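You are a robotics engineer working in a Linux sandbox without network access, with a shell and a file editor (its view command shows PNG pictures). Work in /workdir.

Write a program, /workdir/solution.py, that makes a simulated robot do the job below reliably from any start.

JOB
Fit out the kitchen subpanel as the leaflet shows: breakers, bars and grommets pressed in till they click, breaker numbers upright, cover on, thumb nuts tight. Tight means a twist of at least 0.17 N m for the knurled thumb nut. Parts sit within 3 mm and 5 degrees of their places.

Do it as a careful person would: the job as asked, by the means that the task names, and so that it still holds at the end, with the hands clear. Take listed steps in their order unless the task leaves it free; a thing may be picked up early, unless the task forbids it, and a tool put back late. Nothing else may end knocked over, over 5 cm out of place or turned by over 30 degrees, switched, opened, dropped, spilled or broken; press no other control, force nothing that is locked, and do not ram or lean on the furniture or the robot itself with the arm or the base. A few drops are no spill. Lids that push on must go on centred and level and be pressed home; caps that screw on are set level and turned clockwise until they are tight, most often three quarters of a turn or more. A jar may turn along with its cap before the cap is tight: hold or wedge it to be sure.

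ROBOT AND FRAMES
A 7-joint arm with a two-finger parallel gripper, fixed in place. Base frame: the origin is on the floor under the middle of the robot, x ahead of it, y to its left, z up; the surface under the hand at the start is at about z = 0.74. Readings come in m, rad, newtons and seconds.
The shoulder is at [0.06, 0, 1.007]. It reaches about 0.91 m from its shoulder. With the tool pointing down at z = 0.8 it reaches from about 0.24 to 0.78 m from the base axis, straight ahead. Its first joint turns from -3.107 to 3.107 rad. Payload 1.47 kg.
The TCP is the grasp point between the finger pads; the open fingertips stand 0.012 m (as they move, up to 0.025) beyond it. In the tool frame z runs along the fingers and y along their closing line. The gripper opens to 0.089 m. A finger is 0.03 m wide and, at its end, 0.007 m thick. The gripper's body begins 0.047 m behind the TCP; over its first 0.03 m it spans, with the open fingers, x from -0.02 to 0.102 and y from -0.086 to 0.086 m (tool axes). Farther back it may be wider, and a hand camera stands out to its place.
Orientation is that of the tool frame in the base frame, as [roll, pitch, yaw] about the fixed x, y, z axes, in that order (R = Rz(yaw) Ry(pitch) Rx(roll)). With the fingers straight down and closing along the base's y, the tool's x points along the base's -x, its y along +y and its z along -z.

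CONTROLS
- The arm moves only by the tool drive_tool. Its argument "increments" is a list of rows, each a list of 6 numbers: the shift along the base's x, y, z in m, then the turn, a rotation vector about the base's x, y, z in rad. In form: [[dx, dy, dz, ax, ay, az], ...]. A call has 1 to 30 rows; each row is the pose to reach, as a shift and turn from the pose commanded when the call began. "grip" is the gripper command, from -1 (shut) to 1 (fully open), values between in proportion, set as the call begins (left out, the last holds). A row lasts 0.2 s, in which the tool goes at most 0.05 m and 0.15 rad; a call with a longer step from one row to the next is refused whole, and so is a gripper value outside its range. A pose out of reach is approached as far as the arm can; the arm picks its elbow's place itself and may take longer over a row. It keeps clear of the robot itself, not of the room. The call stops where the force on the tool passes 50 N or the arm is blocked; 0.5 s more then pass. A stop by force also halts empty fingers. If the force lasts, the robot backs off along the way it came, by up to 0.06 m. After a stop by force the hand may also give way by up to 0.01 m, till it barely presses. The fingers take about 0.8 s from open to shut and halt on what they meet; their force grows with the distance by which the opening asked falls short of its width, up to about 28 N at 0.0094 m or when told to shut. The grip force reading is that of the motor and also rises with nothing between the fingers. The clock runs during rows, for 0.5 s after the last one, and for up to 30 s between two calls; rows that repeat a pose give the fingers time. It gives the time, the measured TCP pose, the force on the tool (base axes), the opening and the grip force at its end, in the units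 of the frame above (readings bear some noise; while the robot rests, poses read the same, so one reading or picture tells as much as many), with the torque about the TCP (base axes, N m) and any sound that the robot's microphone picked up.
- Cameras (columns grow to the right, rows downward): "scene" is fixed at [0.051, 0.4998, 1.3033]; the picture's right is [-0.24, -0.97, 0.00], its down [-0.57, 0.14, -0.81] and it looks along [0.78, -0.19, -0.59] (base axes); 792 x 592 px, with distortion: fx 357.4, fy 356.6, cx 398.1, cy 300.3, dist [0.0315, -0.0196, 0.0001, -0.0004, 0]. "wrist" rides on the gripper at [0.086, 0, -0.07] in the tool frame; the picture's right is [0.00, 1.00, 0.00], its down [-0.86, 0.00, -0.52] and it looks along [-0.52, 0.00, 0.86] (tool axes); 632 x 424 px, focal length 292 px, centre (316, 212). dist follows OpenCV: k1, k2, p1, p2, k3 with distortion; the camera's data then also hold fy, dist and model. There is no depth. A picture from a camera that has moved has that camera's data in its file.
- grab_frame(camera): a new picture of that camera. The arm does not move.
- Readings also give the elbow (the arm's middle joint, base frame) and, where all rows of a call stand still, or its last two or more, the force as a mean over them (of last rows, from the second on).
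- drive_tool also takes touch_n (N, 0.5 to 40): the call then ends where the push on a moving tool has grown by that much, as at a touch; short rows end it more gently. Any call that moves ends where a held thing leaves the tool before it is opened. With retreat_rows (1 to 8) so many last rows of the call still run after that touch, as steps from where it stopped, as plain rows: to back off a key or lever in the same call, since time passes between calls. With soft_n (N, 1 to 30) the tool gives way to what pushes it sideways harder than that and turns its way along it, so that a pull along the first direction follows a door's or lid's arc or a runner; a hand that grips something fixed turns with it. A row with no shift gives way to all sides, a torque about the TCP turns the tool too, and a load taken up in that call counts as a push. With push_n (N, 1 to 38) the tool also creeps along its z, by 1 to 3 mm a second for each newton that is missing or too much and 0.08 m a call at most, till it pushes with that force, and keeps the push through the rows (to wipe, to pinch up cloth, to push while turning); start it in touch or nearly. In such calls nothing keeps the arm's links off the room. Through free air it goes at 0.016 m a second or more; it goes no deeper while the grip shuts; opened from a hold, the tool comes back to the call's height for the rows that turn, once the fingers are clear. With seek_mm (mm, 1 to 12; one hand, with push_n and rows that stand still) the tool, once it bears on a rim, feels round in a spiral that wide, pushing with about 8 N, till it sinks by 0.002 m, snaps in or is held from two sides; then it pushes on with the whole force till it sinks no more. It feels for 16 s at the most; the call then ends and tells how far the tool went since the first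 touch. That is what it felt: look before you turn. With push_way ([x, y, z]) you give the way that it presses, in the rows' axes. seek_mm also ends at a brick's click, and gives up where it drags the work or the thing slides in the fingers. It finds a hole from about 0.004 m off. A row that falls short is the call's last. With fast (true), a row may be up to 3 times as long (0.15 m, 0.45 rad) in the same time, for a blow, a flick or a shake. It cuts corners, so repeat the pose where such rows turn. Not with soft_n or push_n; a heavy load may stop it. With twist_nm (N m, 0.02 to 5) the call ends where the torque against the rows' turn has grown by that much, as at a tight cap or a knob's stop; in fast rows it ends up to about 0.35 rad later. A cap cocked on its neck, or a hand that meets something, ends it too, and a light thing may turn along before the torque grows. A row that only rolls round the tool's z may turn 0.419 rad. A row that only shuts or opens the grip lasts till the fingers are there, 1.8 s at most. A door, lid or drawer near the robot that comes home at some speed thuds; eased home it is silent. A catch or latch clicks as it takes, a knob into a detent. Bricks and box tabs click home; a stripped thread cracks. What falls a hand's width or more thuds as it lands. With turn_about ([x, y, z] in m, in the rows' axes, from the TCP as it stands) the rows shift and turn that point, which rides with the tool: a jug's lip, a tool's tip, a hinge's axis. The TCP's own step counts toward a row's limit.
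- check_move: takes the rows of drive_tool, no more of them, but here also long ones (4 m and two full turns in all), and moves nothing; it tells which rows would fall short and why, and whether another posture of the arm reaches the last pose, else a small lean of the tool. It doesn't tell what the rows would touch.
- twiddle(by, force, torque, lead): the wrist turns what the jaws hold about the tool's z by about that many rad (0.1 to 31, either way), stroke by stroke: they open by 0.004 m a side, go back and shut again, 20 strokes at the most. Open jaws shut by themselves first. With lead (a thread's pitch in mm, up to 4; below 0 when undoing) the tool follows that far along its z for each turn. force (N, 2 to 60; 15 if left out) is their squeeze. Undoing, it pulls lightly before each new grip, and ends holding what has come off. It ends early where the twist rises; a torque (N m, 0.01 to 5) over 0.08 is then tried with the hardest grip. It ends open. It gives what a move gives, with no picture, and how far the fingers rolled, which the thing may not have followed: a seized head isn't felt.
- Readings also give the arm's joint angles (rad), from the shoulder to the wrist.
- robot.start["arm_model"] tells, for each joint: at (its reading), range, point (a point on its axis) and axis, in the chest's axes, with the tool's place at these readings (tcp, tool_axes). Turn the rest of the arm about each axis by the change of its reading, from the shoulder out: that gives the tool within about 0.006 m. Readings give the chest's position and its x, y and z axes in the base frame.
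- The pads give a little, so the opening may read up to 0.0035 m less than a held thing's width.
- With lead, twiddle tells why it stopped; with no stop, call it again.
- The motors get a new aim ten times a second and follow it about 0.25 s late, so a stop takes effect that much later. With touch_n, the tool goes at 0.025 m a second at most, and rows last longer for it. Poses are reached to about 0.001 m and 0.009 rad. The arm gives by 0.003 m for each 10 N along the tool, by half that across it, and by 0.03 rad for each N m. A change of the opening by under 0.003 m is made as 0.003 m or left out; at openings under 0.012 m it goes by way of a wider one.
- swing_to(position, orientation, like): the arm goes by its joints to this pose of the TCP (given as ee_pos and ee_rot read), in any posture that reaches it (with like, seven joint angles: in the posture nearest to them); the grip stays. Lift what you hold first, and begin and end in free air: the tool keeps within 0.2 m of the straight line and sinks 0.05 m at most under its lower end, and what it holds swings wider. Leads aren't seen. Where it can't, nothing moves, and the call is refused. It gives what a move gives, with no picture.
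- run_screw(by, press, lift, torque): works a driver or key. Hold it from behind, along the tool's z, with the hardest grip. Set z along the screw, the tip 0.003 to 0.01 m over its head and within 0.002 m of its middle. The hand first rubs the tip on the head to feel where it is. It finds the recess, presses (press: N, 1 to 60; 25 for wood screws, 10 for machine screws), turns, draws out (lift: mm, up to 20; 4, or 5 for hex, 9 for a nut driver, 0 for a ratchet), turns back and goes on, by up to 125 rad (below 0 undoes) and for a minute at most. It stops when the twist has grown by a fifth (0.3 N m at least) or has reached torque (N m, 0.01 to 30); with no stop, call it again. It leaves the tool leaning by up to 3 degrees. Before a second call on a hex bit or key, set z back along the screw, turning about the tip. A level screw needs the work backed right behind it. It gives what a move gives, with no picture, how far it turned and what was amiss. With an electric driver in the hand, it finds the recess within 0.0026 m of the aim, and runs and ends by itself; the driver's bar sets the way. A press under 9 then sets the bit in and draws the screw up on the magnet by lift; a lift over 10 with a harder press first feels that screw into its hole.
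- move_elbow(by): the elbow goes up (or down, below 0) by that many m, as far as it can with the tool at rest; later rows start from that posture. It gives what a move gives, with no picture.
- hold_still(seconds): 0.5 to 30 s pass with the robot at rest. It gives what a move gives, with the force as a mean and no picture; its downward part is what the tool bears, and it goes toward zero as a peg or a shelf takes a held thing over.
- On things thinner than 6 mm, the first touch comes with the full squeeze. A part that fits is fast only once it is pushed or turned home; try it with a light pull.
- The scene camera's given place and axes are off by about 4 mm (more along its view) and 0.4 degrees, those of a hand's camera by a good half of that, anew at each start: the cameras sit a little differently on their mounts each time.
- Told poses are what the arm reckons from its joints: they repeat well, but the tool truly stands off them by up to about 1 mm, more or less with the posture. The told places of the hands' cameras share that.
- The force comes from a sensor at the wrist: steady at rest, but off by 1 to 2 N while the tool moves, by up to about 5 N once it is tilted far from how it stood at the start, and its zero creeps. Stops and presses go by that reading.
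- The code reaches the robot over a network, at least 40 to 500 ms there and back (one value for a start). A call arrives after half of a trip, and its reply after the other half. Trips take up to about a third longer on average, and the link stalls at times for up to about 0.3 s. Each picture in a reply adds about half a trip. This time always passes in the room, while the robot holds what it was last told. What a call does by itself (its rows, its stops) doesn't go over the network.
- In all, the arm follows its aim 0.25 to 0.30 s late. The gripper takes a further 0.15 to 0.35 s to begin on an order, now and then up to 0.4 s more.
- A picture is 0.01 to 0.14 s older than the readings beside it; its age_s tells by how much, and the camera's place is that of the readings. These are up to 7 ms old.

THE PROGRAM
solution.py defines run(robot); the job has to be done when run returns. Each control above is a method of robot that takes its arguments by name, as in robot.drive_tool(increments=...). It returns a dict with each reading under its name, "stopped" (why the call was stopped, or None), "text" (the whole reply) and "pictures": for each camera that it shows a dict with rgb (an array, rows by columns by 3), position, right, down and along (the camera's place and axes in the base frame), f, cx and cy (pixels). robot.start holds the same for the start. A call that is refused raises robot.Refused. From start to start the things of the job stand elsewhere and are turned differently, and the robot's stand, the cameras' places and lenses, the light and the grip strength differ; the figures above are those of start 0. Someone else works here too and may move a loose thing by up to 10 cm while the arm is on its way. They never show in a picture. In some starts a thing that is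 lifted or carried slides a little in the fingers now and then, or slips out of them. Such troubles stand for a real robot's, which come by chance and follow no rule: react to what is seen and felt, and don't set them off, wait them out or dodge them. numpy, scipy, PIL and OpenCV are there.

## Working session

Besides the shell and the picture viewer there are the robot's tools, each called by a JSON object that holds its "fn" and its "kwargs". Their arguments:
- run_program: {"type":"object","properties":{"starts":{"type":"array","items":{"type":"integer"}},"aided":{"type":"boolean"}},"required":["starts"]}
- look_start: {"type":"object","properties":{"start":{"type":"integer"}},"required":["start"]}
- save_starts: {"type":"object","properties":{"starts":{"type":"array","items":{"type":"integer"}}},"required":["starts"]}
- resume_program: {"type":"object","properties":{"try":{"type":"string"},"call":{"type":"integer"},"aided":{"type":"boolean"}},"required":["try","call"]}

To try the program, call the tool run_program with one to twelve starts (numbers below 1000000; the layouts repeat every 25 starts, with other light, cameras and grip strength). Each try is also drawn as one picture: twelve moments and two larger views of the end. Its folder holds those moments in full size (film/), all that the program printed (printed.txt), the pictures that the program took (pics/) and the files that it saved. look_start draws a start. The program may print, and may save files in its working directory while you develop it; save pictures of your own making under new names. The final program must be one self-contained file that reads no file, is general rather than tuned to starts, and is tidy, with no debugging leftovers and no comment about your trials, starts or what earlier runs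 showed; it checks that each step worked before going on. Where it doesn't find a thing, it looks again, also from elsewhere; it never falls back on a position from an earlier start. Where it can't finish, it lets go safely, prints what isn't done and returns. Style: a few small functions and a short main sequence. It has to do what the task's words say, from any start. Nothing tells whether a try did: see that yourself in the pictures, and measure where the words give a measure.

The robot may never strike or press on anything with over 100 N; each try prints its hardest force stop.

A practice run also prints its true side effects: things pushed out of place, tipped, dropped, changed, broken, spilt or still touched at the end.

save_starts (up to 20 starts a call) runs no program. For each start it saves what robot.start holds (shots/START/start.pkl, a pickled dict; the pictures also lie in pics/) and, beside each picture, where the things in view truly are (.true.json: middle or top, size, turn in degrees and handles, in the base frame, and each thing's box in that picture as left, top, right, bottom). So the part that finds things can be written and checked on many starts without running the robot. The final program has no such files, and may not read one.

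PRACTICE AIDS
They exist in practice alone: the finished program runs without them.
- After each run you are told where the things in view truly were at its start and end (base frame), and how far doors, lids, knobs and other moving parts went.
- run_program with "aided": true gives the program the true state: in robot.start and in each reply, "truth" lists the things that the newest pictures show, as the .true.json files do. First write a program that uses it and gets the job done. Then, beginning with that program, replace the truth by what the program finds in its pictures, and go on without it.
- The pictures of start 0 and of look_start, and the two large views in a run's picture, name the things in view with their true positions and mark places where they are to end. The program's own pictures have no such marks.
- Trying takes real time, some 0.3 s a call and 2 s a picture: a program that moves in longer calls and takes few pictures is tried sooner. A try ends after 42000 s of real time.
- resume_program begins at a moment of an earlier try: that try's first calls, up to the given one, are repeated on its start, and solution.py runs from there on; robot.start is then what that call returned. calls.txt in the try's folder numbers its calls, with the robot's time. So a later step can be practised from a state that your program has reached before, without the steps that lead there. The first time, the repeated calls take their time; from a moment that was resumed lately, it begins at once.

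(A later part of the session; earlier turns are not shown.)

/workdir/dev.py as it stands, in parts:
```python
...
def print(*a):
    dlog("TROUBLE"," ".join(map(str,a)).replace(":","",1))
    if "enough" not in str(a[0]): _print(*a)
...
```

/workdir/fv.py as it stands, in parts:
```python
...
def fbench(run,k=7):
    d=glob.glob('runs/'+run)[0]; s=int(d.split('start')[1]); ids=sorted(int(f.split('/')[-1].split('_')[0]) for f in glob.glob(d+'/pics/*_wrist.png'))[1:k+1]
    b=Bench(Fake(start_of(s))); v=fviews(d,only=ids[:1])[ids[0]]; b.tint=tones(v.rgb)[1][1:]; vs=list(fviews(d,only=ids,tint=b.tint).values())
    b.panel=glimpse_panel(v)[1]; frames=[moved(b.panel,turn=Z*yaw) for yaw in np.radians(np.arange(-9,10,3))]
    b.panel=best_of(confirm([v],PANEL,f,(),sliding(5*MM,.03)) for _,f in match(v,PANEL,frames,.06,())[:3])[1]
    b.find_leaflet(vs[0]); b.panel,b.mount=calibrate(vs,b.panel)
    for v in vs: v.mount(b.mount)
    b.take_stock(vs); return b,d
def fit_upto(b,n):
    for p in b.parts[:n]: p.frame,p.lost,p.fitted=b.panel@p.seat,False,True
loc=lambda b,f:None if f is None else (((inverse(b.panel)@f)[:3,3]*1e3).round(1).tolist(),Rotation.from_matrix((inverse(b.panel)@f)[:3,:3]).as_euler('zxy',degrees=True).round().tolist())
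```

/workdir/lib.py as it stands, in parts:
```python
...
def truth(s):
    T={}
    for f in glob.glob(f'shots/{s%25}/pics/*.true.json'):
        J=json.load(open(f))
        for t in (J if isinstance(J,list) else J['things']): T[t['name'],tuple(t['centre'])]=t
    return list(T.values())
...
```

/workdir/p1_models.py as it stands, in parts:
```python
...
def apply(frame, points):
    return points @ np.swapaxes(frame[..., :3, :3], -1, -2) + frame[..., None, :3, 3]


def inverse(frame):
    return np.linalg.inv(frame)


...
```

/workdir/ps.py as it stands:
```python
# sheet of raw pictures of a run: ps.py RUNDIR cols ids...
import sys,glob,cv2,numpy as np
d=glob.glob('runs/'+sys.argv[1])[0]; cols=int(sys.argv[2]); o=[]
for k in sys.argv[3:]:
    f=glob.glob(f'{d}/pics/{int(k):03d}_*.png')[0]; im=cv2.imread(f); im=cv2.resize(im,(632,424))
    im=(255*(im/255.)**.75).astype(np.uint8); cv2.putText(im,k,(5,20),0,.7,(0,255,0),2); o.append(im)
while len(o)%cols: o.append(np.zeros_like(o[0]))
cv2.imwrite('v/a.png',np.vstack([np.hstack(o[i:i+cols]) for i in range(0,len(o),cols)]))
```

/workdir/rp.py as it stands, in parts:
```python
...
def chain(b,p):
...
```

View /workdir/v/a.png

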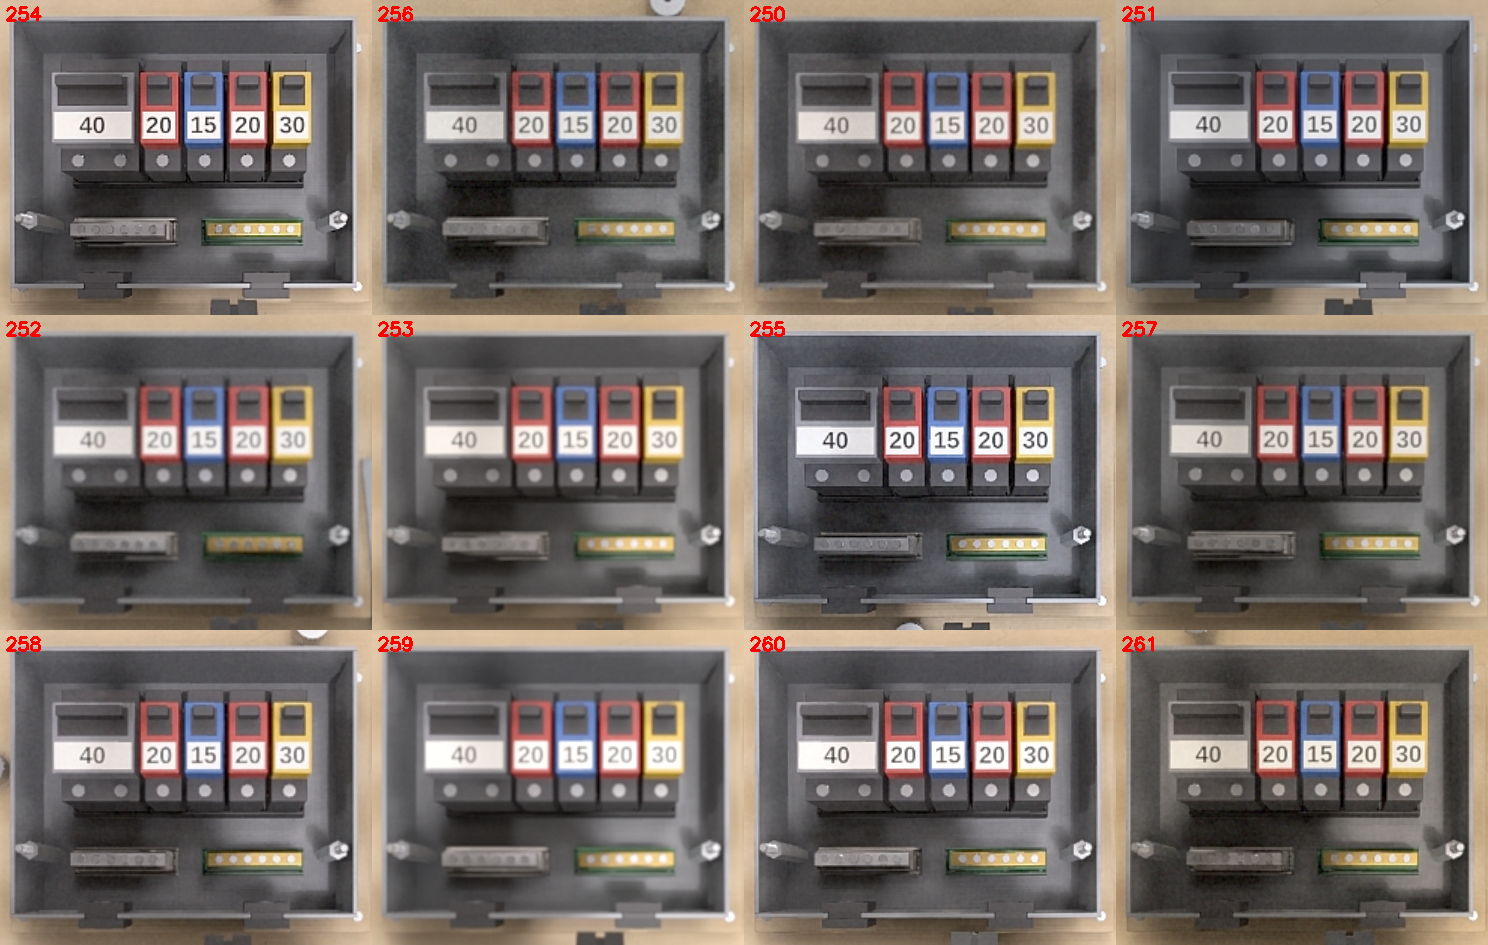

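View /workdir/runs/024_start256/film.png

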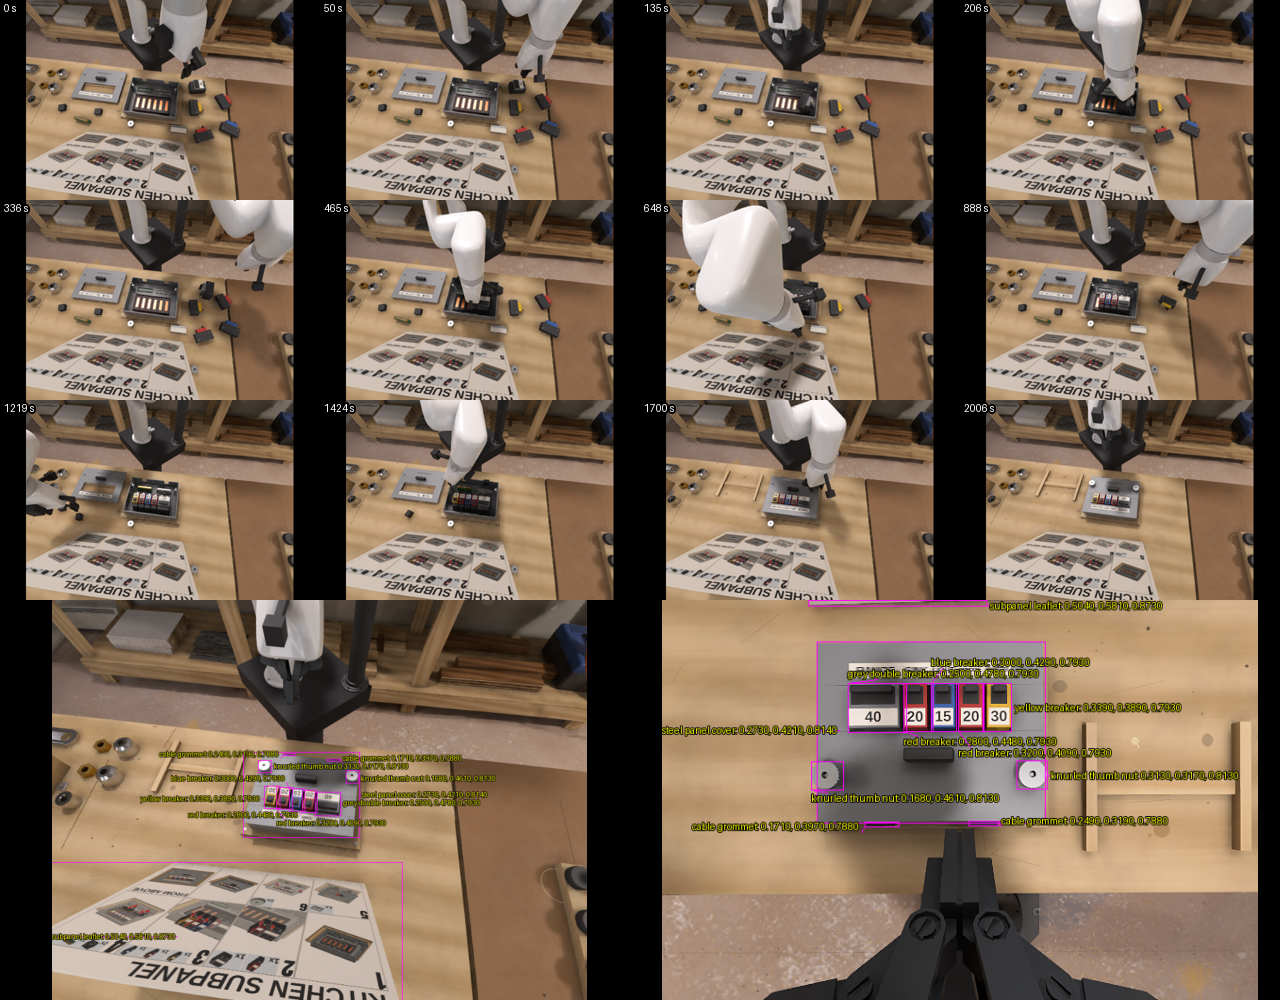

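{"fn": "run_program", "kwargs": {"starts": [262,263,264,265,266,267,268,269,271,272,273,274]}}

```text
start 262: the program ran to its end; ended at 2156 s after 890 calls; force stops 0; side effects: none; picture: runs/025_start262/film.png
truly, at the start (base frame, m): steel panel cover middle [0.435, -0.083, 0.764], turned -90.0 degrees; grey double breaker middle [0.506, 0.423, 0.771], turned -97.0 degrees; red breaker middle [0.369, 0.37, 0.771], turned -105.0 degrees; blue breaker middle [0.405, 0.534, 0.752], turned -27.0 degrees; red breaker middle [0.353, 0.225, 0.752], turned -176.0 degrees; yellow breaker middle [0.388, 0.436, 0.752], turned 82.0 degrees; white neutral bar middle [0.688, -0.143, 0.747], turned -118.0 degrees; green ground bar middle [0.593, -0.021, 0.747], turned -68.0 degrees; cable grommet middle [0.619, 0.256, 0.748], turned -81.0 degrees; cable grommet middle [0.611, 0.165, 0.748], turned -96.0 degrees; knurled thumb nut middle [0.639, 0.483, 0.748], turned 110.0 degrees; knurled thumb nut middle [0.623, 0.352, 0.748], turned -76.0 degrees
truly, at the end (base frame, m): steel panel cover middle [0.49, 0.206, 0.814], turned -90.0 degrees; grey double breaker middle [0.515, 0.261, 0.793], turned -90.0 degrees; red breaker middle [0.515, 0.163, 0.793], turned -90.0 degrees; blue breaker middle [0.515, 0.191, 0.793], turned -90.0 degrees; red breaker middle [0.515, 0.219, 0.793], turned -90.0 degrees; yellow breaker middle [0.515, 0.135, 0.793], turned -90.0 degrees; cable grommet middle [0.402, 0.15, 0.788], turned 90.0 degrees; cable grommet middle [0.402, 0.26, 0.788], turned -90.0 degrees; knurled thumb nut middle [0.445, 0.103, 0.813], turned -149.0 degrees; knurled thumb nut middle [0.445, 0.307, 0.813], turned 115.0 degrees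; subpanel leaflet middle [0.769, 0.205, 0.873], turned -90.0 degrees
left red breaker: it slipped out of the fingers
blue breaker: it slipped out of the fingers
right red breaker: it does not go into its place
white bar: it slipped out of the fingers
green bar: it slipped out of the fingers
left grommet: it slipped out of the fingers
cover: it does not go into its place
right nut: it slipped out of the fingers
right nut: it slipped out of the fingers
right nut: it slipped out of the fingers

start 263: the program ran to its end; ended at 1336 s after 486 calls; force stops 0; side effects: none; picture: runs/025_start263/film.png
truly, at the start (base frame, m): steel panel cover middle [0.284, -0.402, 0.764], turned -135.0 degrees; grey double breaker middle [0.79, -0.171, 0.771], turned -48.0 degrees; red breaker middle [0.631, 0.025, 0.752], turned 63.0 degrees; blue breaker middle [0.717, 0.093, 0.752], turned -97.0 degrees; red breaker middle [0.783, -0.061, 0.752], turned 123.0 degrees; yellow breaker middle [0.67, -0.112, 0.752], turned 2.0 degrees; white neutral bar middle [0.396, -0.193, 0.747], turned -138.0 degrees; green ground bar middle [0.428, -0.514, 0.747], turned 119.0 degrees; cable grommet middle [0.37, -0.605, 0.748], turned -113.0 degrees; cable grommet middle [0.475, -0.46, 0.748], turned -104.0 degrees; knurled thumb nut middle [0.719, -0.23, 0.748], turned 20.0 degrees; knurled thumb nut middle [0.515, -0.08, 0.748], turned 56.0 degrees
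truly, at the end (base frame, m): steel panel cover middle [0.527, -0.236, 0.814], turned -135.0 degrees; grey double breaker middle [0.584, -0.215, 0.793], turned -135.0 degrees; red breaker middle [0.554, -0.245, 0.793], turned -135.0 degrees; blue breaker middle [0.535, -0.264, 0.793], turned -135.0 degrees; red breaker middle [0.515, -0.284, 0.793], turned -135.0 degrees; yellow breaker middle [0.495, -0.304, 0.793], turned -135.0 degrees; cable grommet middle [0.503, -0.135, 0.788], turned -135.0 degrees; cable grommet middle [0.425, -0.213, 0.788], turned 45.0 degrees; knurled thumb nut middle [0.567, -0.133, 0.813], turned 27.0 degrees; knurled thumb nut middle [0.423, -0.277, 0.813], turned 15.0 degrees; subpanel leaflet middle [0.689, -0.508, 0.873], turned -129.0 degrees
green bar: it is not where it was

start 264: the program ran to its end; ended at 1456 s after 534 calls; force stops 0; side effects: none; picture: runs/025_start264/film.png
truly, at the start (base frame, m): steel panel cover middle [0.408, 0.206, 0.764], turned -36.0 degrees; grey double breaker middle [0.062, 0.527, 0.771], turned 159.0 degrees; red breaker middle [0.203, 0.767, 0.752], turned -73.0 degrees; blue breaker middle [0.108, 0.749, 0.752], turned -5.0 degrees; red breaker middle [0.131, 0.605, 0.752], turned 50.0 degrees; yellow breaker middle [0.037, 0.704, 0.752], turned -80.0 degrees; white neutral bar middle [0.671, 0.294, 0.747], turned -162.0 degrees; green ground bar middle [0.592, 0.353, 0.747], turned -26.0 degrees; cable grommet middle [0.468, 0.371, 0.748], turned -28.0 degrees; cable grommet middle [0.569, 0.261, 0.748], turned 138.0 degrees; knurled thumb nut middle [0.111, 0.411, 0.748], turned 149.0 degrees; knurled thumb nut middle [0.008, 0.573, 0.748], turned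 -28.0 degrees; chrome bell cover middle [0.566, 0.0, 0.758], turned -45.0 degrees; brass bonnet nut middle [0.619, -0.053, 0.747], turned -45.0 degrees; chrome bell cover middle [0.629, 0.064, 0.758], turned -45.0 degrees; brass bonnet nut middle [0.675, 0.004, 0.747], turned -45.0 degrees
truly, at the end (base frame, m): steel panel cover middle [0.273, 0.422, 0.814], turned -45.0 degrees; grey double breaker middle [0.25, 0.478, 0.793], turned -45.0 degrees; red breaker middle [0.28, 0.448, 0.793], turned -45.0 degrees; blue breaker middle [0.3, 0.429, 0.793], turned -45.0 degrees; red breaker middle [0.32, 0.409, 0.793], turned -45.0 degrees; yellow breaker middle [0.339, 0.389, 0.793], turned -45.0 degrees; cable grommet middle [0.249, 0.319, 0.788], turned 135.0 degrees; cable grommet middle [0.171, 0.397, 0.788], turned 135.0 degrees; knurled thumb nut middle [0.313, 0.317, 0.813], turned -12.0 degrees; knurled thumb nut middle [0.168, 0.461, 0.813], turned -75.0 degrees; subpanel leaflet middle [0.457, 0.626, 0.873], turned -51.0 degrees
right red breaker: it slipped out of the fingers
yellow breaker: it slipped out of the fingers
yellow breaker: it slipped out of the fingers
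green bar: it slipped out of the fingers

start 265: the program ran to its end; ended at 1318 s after 447 calls; force stops 0; side effects: none; picture: runs/025_start265/film.png
truly, at the start (base frame, m): steel panel cover middle [0.385, -0.233, 0.764], turned -90.0 degrees; grey double breaker middle [0.566, 0.265, 0.771], turned 128.0 degrees; red breaker middle [0.293, 0.15, 0.752], turned 6.0 degrees; blue breaker middle [0.489, 0.4, 0.752], turned 22.0 degrees; red breaker middle [0.723, 0.328, 0.752], turned -118.0 degrees; yellow breaker middle [0.397, 0.236, 0.752], turned 79.0 degrees; white neutral bar middle [0.53, -0.257, 0.747], turned -82.0 degrees; green ground bar middle [0.639, -0.26, 0.747], turned -50.0 degrees; cable grommet middle [0.48, 0.22, 0.748], turned 95.0 degrees; cable grommet middle [0.642, -0.329, 0.748], turned -168.0 degrees; knurled thumb nut middle [0.57, 0.138, 0.748], turned 13.0 degrees; knurled thumb nut middle [0.379, 0.334, 0.748], turned 10.0 degrees; chrome bell cover middle [0.44, -0.45, 0.758], turned -90.0 degrees; chrome bell cover middle [0.35, -0.45, 0.758], turned -90.0 degrees; brass bonnet nut middle [0.43, -0.525, 0.747], turned -90.0 degrees; brass bonnet nut middle [0.35, -0.525, 0.747], turned -90.0 degrees
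truly, at the end (base frame, m): steel panel cover middle [0.441, 0.056, 0.814], turned -90.0 degrees; grey double breaker middle [0.465, 0.111, 0.793], turned -90.0 degrees; red breaker middle [0.465, 0.013, 0.793], turned -90.0 degrees; blue breaker middle [0.465, 0.041, 0.793], turned -90.0 degrees; red breaker middle [0.465, 0.069, 0.793], turned -91.0 degrees; yellow breaker middle [0.465, -0.015, 0.793], turned -90.0 degrees; cable grommet middle [0.351, 0.0, 0.788], turned -90.0 degrees; cable grommet middle [0.352, 0.11, 0.788], turned -90.0 degrees; knurled thumb nut middle [0.395, -0.047, 0.813], turned -2.0 degrees; knurled thumb nut middle [0.395, 0.157, 0.813], turned 30.0 degrees; subpanel leaflet middle [0.741, 0.029, 0.873], turned -92.0 degrees
grey breaker: the grip missed

start 266: the program ran to its end; ended at 1247 s after 462 calls; force stops 0; side effects: none; picture: runs/025_start266/film.png
truly, at the start (base frame, m): steel panel cover middle [0.435, -0.083, 0.764], turned -90.0 degrees; grey double breaker middle [0.51, 0.458, 0.771], turned 52.0 degrees; red breaker middle [0.32, 0.365, 0.752], turned -178.0 degrees; blue breaker middle [0.484, 0.551, 0.752], turned 44.0 degrees; red breaker middle [0.347, 0.216, 0.752], turned 3.0 degrees; yellow breaker middle [0.371, 0.492, 0.771], turned -111.0 degrees; white neutral bar middle [0.626, -0.137, 0.747], turned -136.0 degrees; green ground bar middle [0.593, -0.045, 0.747], turned 158.0 degrees; cable grommet middle [0.616, 0.066, 0.748], turned 127.0 degrees; cable grommet middle [0.616, 0.24, 0.748], turned -88.0 degrees; knurled thumb nut middle [0.595, 0.433, 0.748], turned 73.0 degrees; knurled thumb nut middle [0.443, 0.366, 0.748], turned -68.0 degrees
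truly, at the end (base frame, m): steel panel cover middle [0.491, 0.206, 0.814], turned -90.0 degrees; grey double breaker middle [0.515, 0.261, 0.793], turned -90.0 degrees; red breaker middle [0.515, 0.163, 0.793], turned -90.0 degrees; blue breaker middle [0.515, 0.191, 0.793], turned -90.0 degrees; red breaker middle [0.515, 0.219, 0.793], turned -90.0 degrees; yellow breaker middle [0.515, 0.135, 0.793], turned -90.0 degrees; cable grommet middle [0.402, 0.15, 0.788], turned -90.0 degrees; cable grommet middle [0.402, 0.26, 0.788], turned -90.0 degrees; knurled thumb nut middle [0.445, 0.103, 0.813], turned 16.0 degrees; knurled thumb nut middle [0.445, 0.307, 0.813], turned 44.0 degrees; subpanel leaflet middle [0.767, 0.27, 0.873], turned -88.0 degrees
white bar: something is in the way of the fingers

start 267: the program ran to its end; ended at 988 s after 450 calls; force stops 0; side effects: none; picture: runs/025_start267/film.png
truly, at the start (base frame, m): steel panel cover middle [0.437, 0.178, 0.764], turned -45.0 degrees; grey double breaker middle [0.067, 0.515, 0.771], turned 179.0 degrees; red breaker middle [0.139, 0.33, 0.771], turned 45.0 degrees; blue breaker middle [0.058, 0.688, 0.752], turned -66.0 degrees; red breaker middle [0.115, 0.628, 0.752], turned 125.0 degrees; yellow breaker middle [-0.002, 0.448, 0.752], turned -138.0 degrees; white neutral bar middle [0.694, 0.379, 0.747], turned -26.0 degrees; green ground bar middle [0.663, 0.27, 0.747], turned 30.0 degrees; cable grommet middle [0.588, 0.373, 0.748], turned 3.0 degrees; cable grommet middle [0.584, 0.297, 0.748], turned 71.0 degrees; knurled thumb nut middle [0.276, 0.585, 0.748], turned -65.0 degrees; knurled thumb nut middle [0.163, 0.543, 0.748], turned 162.0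 degrees; subpanel leaflet middle [0.397, 0.662, 0.873], turned -43.0 degrees
truly, at the end (base frame, m): steel panel cover middle [0.272, 0.421, 0.814], turned -45.0 degrees; grey double breaker middle [0.25, 0.478, 0.793], turned -45.0 degrees; red breaker middle [0.32, 0.409, 0.793], turned -45.0 degrees; blue breaker middle [0.3, 0.429, 0.793], turned -45.0 degrees; red breaker middle [0.28, 0.448, 0.793], turned -45.0 degrees; yellow breaker middle [0.339, 0.389, 0.793], turned -45.0 degrees; cable grommet middle [0.171, 0.397, 0.788], turned 135.0 degrees; knurled thumb nut middle [0.276, 0.585, 0.748], turned -65.0 degrees; knurled thumb nut middle [0.839, 0.163, 0.751], turned 118.0 degrees; leveler foot middle [-0.074, 0.916, 0.759], turned -45.0 degrees; subpanel leaflet middle [0.397, 0.662, 0.873], turned -43.0 degrees
cover: it slipped out of the fingers
left nut: it slipped out of the fingers
left nut: it slipped out of the fingers
left nut: there is no way to take it
left nut: there is no way to take it
left nut: there is no way to take it
left nut: there is no way to take it
left nut: there is no way to take it
left nut: there is no way to take it
Stopping: the left nut could not be fitted. Not done: left nut, right nut.

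start 268: the program ran to its end; ended at 1501 s after 529 calls; force stops 0; side effects: none; picture: runs/025_start268/film.png
truly, at the start (base frame, m): steel panel cover middle [0.437, 0.249, 0.764], turned -45.0 degrees; grey double breaker middle [0.176, 0.724, 0.771], turned -26.0 degrees; red breaker middle [0.1, 0.629, 0.752], turned -145.0 degrees; blue breaker middle [-0.024, 0.673, 0.752], turned 10.0 degrees; red breaker middle [0.367, 0.612, 0.752], turned 52.0 degrees; yellow breaker middle [0.146, 0.423, 0.752], turned -141.0 degrees; white neutral bar middle [0.642, 0.275, 0.747], turned 31.0 degrees; green ground bar middle [0.558, 0.406, 0.747], turned -69.0 degrees; cable grommet middle [0.488, 0.507, 0.748], turned 158.0 degrees; cable grommet middle [0.608, 0.342, 0.748], turned -34.0 degrees; knurled thumb nut middle [0.278, 0.654, 0.748], turned -78.0 degrees; knurled thumb nut middle [0.079, 0.712, 0.748], turned -138.0 degrees; chrome bell cover middle [0.566, 0.071, 0.758], turned -45.0 degrees; chrome bell cover middle [0.629, 0.134, 0.758], turned -45.0 degrees; brass bonnet nut middle [0.619, 0.018, 0.747], turned -45.0 degrees; brass bonnet nut middle [0.675, 0.074, 0.747], turned -45.0 degrees
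truly, at the end (base frame, m): steel panel cover middle [0.273, 0.492, 0.814], turned -45.0 degrees; grey double breaker middle [0.25, 0.549, 0.793], turned -45.0 degrees; red breaker middle [0.32, 0.479, 0.793], turned -45.0 degrees; blue breaker middle [0.3, 0.499, 0.793], turned -45.0 degrees; red breaker middle [0.28, 0.519, 0.793], turned -45.0 degrees; yellow breaker middle [0.339, 0.46, 0.793], turned -45.0 degrees; cable grommet middle [0.248, 0.39, 0.788], turned 135.0 degrees; cable grommet middle [0.171, 0.468, 0.788], turned -45.0 degrees; knurled thumb nut middle [0.312, 0.388, 0.813], turned -69.0 degrees; knurled thumb nut middle [0.168, 0.532, 0.813], turned -135.0 degrees; subpanel leaflet middle [0.517, 0.679, 0.873], turned -43.0 degrees
yellow breaker: it slipped out of the fingers
white bar: it slipped out of the fingers
right grommet: it slipped out of the fingers

start 269: the program ran to its end; ended at 1258 s after 473 calls; force stops 0; side effects: none; picture: runs/025_start269/film.png
truly, at the start (base frame, m): steel panel cover middle [0.437, 0.178, 0.764], turned -45.0 degrees; grey double breaker middle [0.187, 0.611, 0.771], turned -86.0 degrees; red breaker middle [0.204, 0.264, 0.752], turned 56.0 degrees; blue breaker middle [0.07, 0.708, 0.752], turned -9.0 degrees; red breaker middle [0.062, 0.456, 0.752], turned 128.0 degrees; yellow breaker middle [-0.002, 0.587, 0.752], turned 112.0 degrees; white neutral bar middle [0.548, 0.302, 0.747], turned 52.0 degrees; green ground bar middle [0.513, 0.39, 0.747], turned -56.0 degrees; cable grommet middle [0.644, 0.426, 0.748], turned -48.0 degrees; cable grommet middle [0.584, 0.255, 0.748], turned 176.0 degrees; knurled thumb nut middle [0.384, 0.482, 0.748],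 turned 151.0 degrees; knurled thumb nut middle [0.143, 0.527, 0.748], turned -52.0 degrees
truly, at the end (base frame, m): steel panel cover middle [0.271, 0.421, 0.814], turned -45.0 degrees; grey double breaker middle [0.25, 0.478, 0.793], turned -45.0 degrees; red breaker middle [0.28, 0.448, 0.793], turned -45.0 degrees; blue breaker middle [0.3, 0.429, 0.793], turned -45.0 degrees; red breaker middle [0.32, 0.409, 0.793], turned -45.0 degrees; yellow breaker middle [0.339, 0.389, 0.793], turned -45.0 degrees; cable grommet middle [0.171, 0.397, 0.788], turned 135.0 degrees; cable grommet middle [0.248, 0.319, 0.788], turned -45.0 degrees; knurled thumb nut middle [0.312, 0.317, 0.813], turned 173.0 degrees; knurled thumb nut middle [0.168, 0.461, 0.813], turned 50.0 degrees; subpanel leaflet middle [0.48, 0.66, 0.873], turned -48.0 degrees
grey breaker: it slipped out of the fingers
blue breaker: it slipped out of the fingers

start 271: the program ran to its end; ended at 1199 s after 423 calls; force stops 0; side effects: none; picture: runs/025_start271/film.png
truly, at the start (base frame, m): steel panel cover middle [0.472, 0.214, 0.764], turned -45.0 degrees; grey double breaker middle [0.166, 0.691, 0.771], turned -129.0 degrees; red breaker middle [0.379, 0.57, 0.771], turned 38.0 degrees; blue breaker middle [-0.008, 0.611, 0.752], turned 8.0 degrees; red breaker middle [0.071, 0.481, 0.752], turned 128.0 degrees; yellow breaker middle [0.141, 0.561, 0.752], turned -68.0 degrees; white neutral bar middle [0.732, 0.395, 0.747], turned 122.0 degrees; green ground bar middle [0.606, 0.331, 0.747], turned -137.0 degrees; cable grommet middle [0.488, 0.383, 0.748], turned 41.0 degrees; cable grommet middle [0.483, 0.503, 0.748], turned -145.0 degrees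; knurled thumb nut middle [0.229, 0.622, 0.748], turned -74.0 degrees; knurled thumb nut middle [0.311, 0.81, 0.748], turned -101.0 degrees; chrome bell cover middle [0.601, 0.035, 0.758], turned -45.0 degrees; chrome bell cover middle [0.665, 0.099, 0.758], turned -45.0 degrees; subpanel leaflet middle [0.553, 0.617, 0.873], turned -45.0 degrees
truly, at the end (base frame, m): steel panel cover middle [0.308, 0.458, 0.814], turned -45.0 degrees; grey double breaker middle [0.286, 0.513, 0.793], turned -45.0 degrees; red breaker middle [0.315, 0.484, 0.793], turned -45.0 degrees; blue breaker middle [0.335, 0.464, 0.793], turned -45.0 degrees; red breaker middle [0.355, 0.444, 0.793], turned -45.0 degrees; yellow breaker middle [0.375, 0.424, 0.793], turned -45.0 degrees; cable grommet middle [0.284, 0.355, 0.788], turned -45.0 degrees; cable grommet middle [0.206, 0.432, 0.788], turned -45.0 degrees; knurled thumb nut middle [0.348, 0.352, 0.813], turned -14.0 degrees; knurled thumb nut middle [0.204, 0.496, 0.813], turned -61.0 degrees; subpanel leaflet middle [0.553, 0.617, 0.873], turned -45.0 degrees

start 272: the program ran to its end; ended at 779 s after 369 calls; force stops 0; side effects: none; picture: runs/025_start272/film.png
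truly, at the start (base frame, m): steel panel cover middle [0.494, 0.139, 0.764], turned 133.0 degrees; grey double breaker middle [0.216, 0.504, 0.771], turned 176.0 degrees; red breaker middle [0.178, 0.687, 0.752], turned -101.0 degrees; blue breaker middle [0.293, 0.594, 0.752], turned -136.0 degrees; red breaker middle [0.112, 0.581, 0.752], turned 140.0 degrees; yellow breaker middle [0.082, 0.455, 0.771], turned -78.0 degrees; white neutral bar middle [0.566, 0.278, 0.747], turned -27.0 degrees; green ground bar middle [0.631, 0.171, 0.755], turned -45.0 degrees; cable grommet middle [0.721, 0.339, 0.748], turned 156.0 degrees; cable grommet middle [0.652, 0.222, 0.748], turned 152.0 degrees; knurled thumb nut middle [0.315, 0.746, 0.748], turned -104.0 degrees; knurled thumb nut middle [0.295, 0.678, 0.748], turned -142.0 degrees
truly, at the end (base frame, m): steel panel cover middle [0.494, 0.139, 0.764], turned 133.0 degrees; grey double breaker middle [0.321, 0.407, 0.793], turned -45.0 degrees; red breaker middle [0.39, 0.338, 0.793], turned -45.0 degrees; blue breaker middle [0.37, 0.358, 0.793], turned -45.0 degrees; red breaker middle [0.351, 0.378, 0.793], turned -45.0 degrees; yellow breaker middle [0.41, 0.318, 0.793], turned -45.0 degrees; white neutral bar middle [0.274, 0.349, 0.77], turned -45.0 degrees; green ground bar middle [0.341, 0.281, 0.77], turned -45.0 degrees; cable grommet middle [0.721, 0.339, 0.748], turned 156.0 degrees; cable grommet middle [0.241, 0.326, 0.788], turned 135.0 degrees; knurled thumb nut middle [0.315, 0.746, 0.748], turned -104.0 degrees; knurled thumb nut middle [0.295, 0.678, 0.748], turned -142.0 degrees
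grey breaker: it slipped out of the fingers
white bar: it slipped out of the fingers
right grommet: there is no way to take it
right grommet: there is no way to take it
right grommet: there is no way to take it
right grommet: there is no way to take it
right grommet: there is no way to take it
right grommet: there is no way to take it
right grommet: there is no way to take it
right grommet: there is no way to take it
Stopping: the right grommet could not be fitted. Not done: right grommet, cover, left nut, right nut.

start 273: the program ran to its end; ended at 1250 s after 423 calls; force stops 0; side effects: none; picture: runs/025_start273/film.png
truly, at the start (base frame, m): steel panel cover middle [0.385, -0.033, 0.764], turned -90.0 degrees; grey double breaker middle [0.617, 0.547, 0.771], turned -36.0 degrees; red breaker middle [0.341, 0.442, 0.771], turned -106.0 degrees; blue breaker middle [0.338, 0.555, 0.752], turned 61.0 degrees; red breaker middle [0.505, 0.57, 0.752], turned 74.0 degrees; yellow breaker middle [0.358, 0.501, 0.771], turned -95.0 degrees; white neutral bar middle [0.579, 0.047, 0.747], turned 169.0 degrees; green ground bar middle [0.651, -0.046, 0.747], turned 95.0 degrees; cable grommet middle [0.552, 0.102, 0.748], turned 18.0 degrees; cable grommet middle [0.722, -0.007, 0.748], turned 106.0 degrees; knurled thumb nut middle [0.597, 0.312, 0.748], turned -107.0 degrees; knurled thumb nut middle [0.576, 0.257, 0.748], turned 172.0 degrees
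truly, at the end (base frame, m): steel panel cover middle [0.44, 0.256, 0.814], turned -90.0 degrees; grey double breaker middle [0.465, 0.311, 0.793], turned -90.0 degrees; red breaker middle [0.465, 0.213, 0.793], turned -90.0 degrees; blue breaker middle [0.465, 0.241, 0.793], turned -90.0 degrees; red breaker middle [0.465, 0.269, 0.793], turned -90.0 degrees; yellow breaker middle [0.465, 0.185, 0.793], turned -90.0 degrees; cable grommet middle [0.352, 0.2, 0.788], turned 90.0 degrees; cable grommet middle [0.352, 0.31, 0.788], turned 90.0 degrees; knurled thumb nut middle [0.395, 0.357, 0.813], turned 148.0 degrees; knurled thumb nut middle [0.395, 0.153, 0.813], turned -164.0 degrees; subpanel leaflet middle [0.75, 0.264, 0.873], turned -86.0 degrees

start 274: the program ran to its end; ended at 1047 s after 390 calls; force stops 0; side effects: none; picture: runs/025_start274/film.png
truly, at the start (base frame, m): steel panel cover middle [0.435, -0.083, 0.764], turned -90.0 degrees; grey double breaker middle [0.555, 0.473, 0.771], turned -23.0 degrees; red breaker middle [0.694, 0.497, 0.752], turned 24.0 degrees; blue breaker middle [0.353, 0.386, 0.752], turned -137.0 degrees; red breaker middle [0.517, 0.39, 0.771], turned -107.0 degrees; yellow breaker middle [0.341, 0.498, 0.752], turned -44.0 degrees; white neutral bar middle [0.604, -0.198, 0.747], turned 110.0 degrees; green ground bar middle [0.648, -0.086, 0.747], turned 4.0 degrees; cable grommet middle [0.562, -0.016, 0.748], turned -15.0 degrees; cable grommet middle [0.572, -0.071, 0.748], turned 11.0 degrees; knurled thumb nut middle [0.37, 0.123, 0.748], turned 116.0 degrees; knurled thumb nut middle [0.437, 0.392, 0.748], turned 143.0 degrees
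truly, at the end (base frame, m): steel panel cover middle [0.491, 0.204, 0.814], turned -90.0 degrees; grey double breaker middle [0.515, 0.261, 0.793], turned -90.0 degrees; red breaker middle [0.515, 0.219, 0.793], turned -90.0 degrees; blue breaker middle [0.515, 0.191, 0.793], turned -90.0 degrees; red breaker middle [0.515, 0.163, 0.793], turned -90.0 degrees; yellow breaker middle [0.515, 0.135, 0.793], turned -90.0 degrees; cable grommet middle [0.402, 0.26, 0.788], turned 90.0 degrees; cable grommet middle [0.402, 0.15, 0.788], turned 90.0 degrees; knurled thumb nut middle [0.445, 0.103, 0.813], turned 135.0 degrees; knurled thumb nut middle [0.445, 0.307, 0.813], turned 75.0 degrees; subpanel leaflet middle [0.756, 0.218, 0.873], turned -87.0 degrees
```

```bash
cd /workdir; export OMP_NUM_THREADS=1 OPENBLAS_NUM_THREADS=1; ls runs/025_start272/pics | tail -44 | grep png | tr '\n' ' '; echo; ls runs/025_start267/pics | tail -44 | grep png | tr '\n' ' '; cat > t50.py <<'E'
from rp import *
import fv
from fv import loc
for run in ('025_start272','022_start197'):
    b,d=fv.fbench(run); print(run,'leaflet',loc(b,b.leaflet),[loc(b,p.frame) for p in b.parts[7:9]])
    pickle.dump((b.panel,b.leaflet,b.mount,b.tint,[p.frame for p in b.parts]),open(f'v/{run}.pkl','wb'))
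    fv.fit_upto(b,7)
    for p in b.parts[7:9]:
        print(chain(b,p)); p.frame,p.fitted=b.panel@p.seat,True; b.shunned=[]
for t in truth(22):
    if 'grom' in t['name'] or 'leaf' in t['name']: print(t['name'],(apply(inverse(b.panel),np.array([t['centre']]))*1e3).round(),t.get('tilt'),t.get('yaw'))
E
python3 t50.py
```

```text
302_wrist.png 304_wrist.png 309_wrist.png 316_wrist.png 323_wrist.png 327_wrist.png 334_wrist.png 341_wrist.png 345_wrist.png 354_wrist.png 362_wrist.png 371_wrist.png 379_wrist.png 385_wrist.png 393_wrist.png 396_wrist.png 399_wrist.png 402_wrist.png 405_wrist.png 409_wrist.png 412_wrist.png 415_wrist.png 
449_wrist.png 452_wrist.png 454_wrist.png 457_wrist.png 460_wrist.png 462_wrist.png 465_wrist.png 467_wrist.png 469_wrist.png 472_wrist.png 475_wrist.png 477_wrist.png 481_wrist.png 482_wrist.png 483_wrist.png 487_wrist.png 490_wrist.png 491_wrist.png 492_wrist.png 496_wrist.png 499_wrist.png 502_wrist.png 025_start272 leaflet None [([313.4, 114.7, 8.5], [-90.0, -74.0, -90.0]), ([281.4, 246.4, 8.3], [-90.0, -68.0, -90.0])]
stF
!
022_start197 leaflet ([-10.9, 177.2, 0.6], [1.0, -21.0, -0.0]) [([281.7, 246.7, 7.8], [-90.0, -68.0, -90.0]), ([313.0, 115.3, 7.9], [-90.0, -73.0, -90.0])]
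stF
stF
cable grommet [[275. 260.   8.]] 90 156.0
cable grommet [[309. 128.   8.]] 90 152.0
subpanel leaflet [[-15. 274. 133.]] 0 -44.0
```

```bash
cd /workdir; export OMP_NUM_THREADS=1 OPENBLAS_NUM_THREADS=1; ids=$(ls runs/025_start272/pics | grep wrist.png | sed -n 2,8p | cut -d_ -f1); python3 ps.py 025_start272 3 $ids; python3 - <<'E'
import cv2
a=cv2.imread('v/a.png'); s=cv2.resize(cv2.imread('runs/025_start272/pics/000_scene.png'),(632,424)); a[848:,632:1264]=s; cv2.imwrite('v/a.png',cv2.resize(a,None,fx=.8,fy=.8,interpolation=cv2.INTER_AREA))
E
sed -n '/^def outlined(/,/^def /p' p2_vision.py; sed -n '/^def match(/,/^def /p' p2_vision.py; cat lf.py | head -30
```

```text
def outlined(view, shape, frame, others):
    """How clearly the wood ends at the outline of a flat shape."""
    _, pixels, normals = visible_edges(view, shape, frame, others)
    outward = normals * np.sign(((pixels - pixels.mean(0)) * normals).sum(1))[:, None]
    return sum(np.sign(k) * map_coordinates(view.maps[..., WOOD], (pixels + k * outward).T[::-1], order=1).sum()
               for k in (-4, -2.5, -1, 1, 2.5, 4)) / (len(pixels) + 1)


def recognise(view, shape, place, radius, others):
def match(view, shape, frames, radius, others):
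    """Slides each pose over the picture by up to radius: (score, pose), the best first."""
    step = max(shape.size / 45, 1.3 * MM)
    corners = np.array([apply(frame, shape.corners) for frame in frames]).reshape(-1, 3)
    centre = (corners.min(0) + corners.max(0)) / 2
    span = min(np.abs(view.onto(corners, centre[2]) - centre).max(), 1.5 * shape.size)
    cells, slack = 2 * int(span / step) + 7, int(radius / step)
    axis = np.arange(-(cells // 2) - slack, cells // 2 + slack + 1) * step
    maps = view.colours(centre + grid(axis, axis, [0]).reshape(len(axis), -1, 3), others)
    colours = sorted({WOOD, shape.key, *shape.colours} - {ANY, SHINY})
    maps, found = np.ascontiguousarray(maps[..., colours]), []
    for frame in frames:
        weights = np.ascontiguousarray(stencil(view, shape, frame, centre, cells, step)[..., colours])
        _, score, _, (j, i) = cv2.minMaxLoc(cv2.matchTemplate(maps, weights, cv2.TM_CCORR))
        found.append((score, moved(frame, np.array([i - slack, j - slack, 0]) * step)))
    return sorted(found, key=lambda item: -item[0])


def visible_edges(view, shape, frame, others):
from fv import *
D={**pickle.load(open('/tmp/leaf0.pkl','rb')),**pickle.load(open('/tmp/leaf1.pkl','rb'))}
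def vs_of(s):
    panel,leaf,raw,mount,tint,tr=D[s]; o=[]
    for rgb,told,f,c in raw:
        p=dict(rgb=rgb,right=told[:3,0],down=told[:3,1],along=told[:3,2],position=told[:3,3],f=f,cx=c[0]+.5,cy=c[1]+.5); o.append(View(p,mount,(hand_shape(0),told@inverse(CAMERA)),tint))
    return o
def err(f,s):
    tr=D[s][5]; c=f[:2,3]+.0965*f[:2,1]/norm(f[:2,1]); e=(c-tr[:2])*1e3; return [round(e@f[:2,0]),round(e@f[:2,1]/norm(f[:2,1])),round(float(np.degrees(np.arctan2(f[1,0],f[0,0]))-tr[2]),1)]
```

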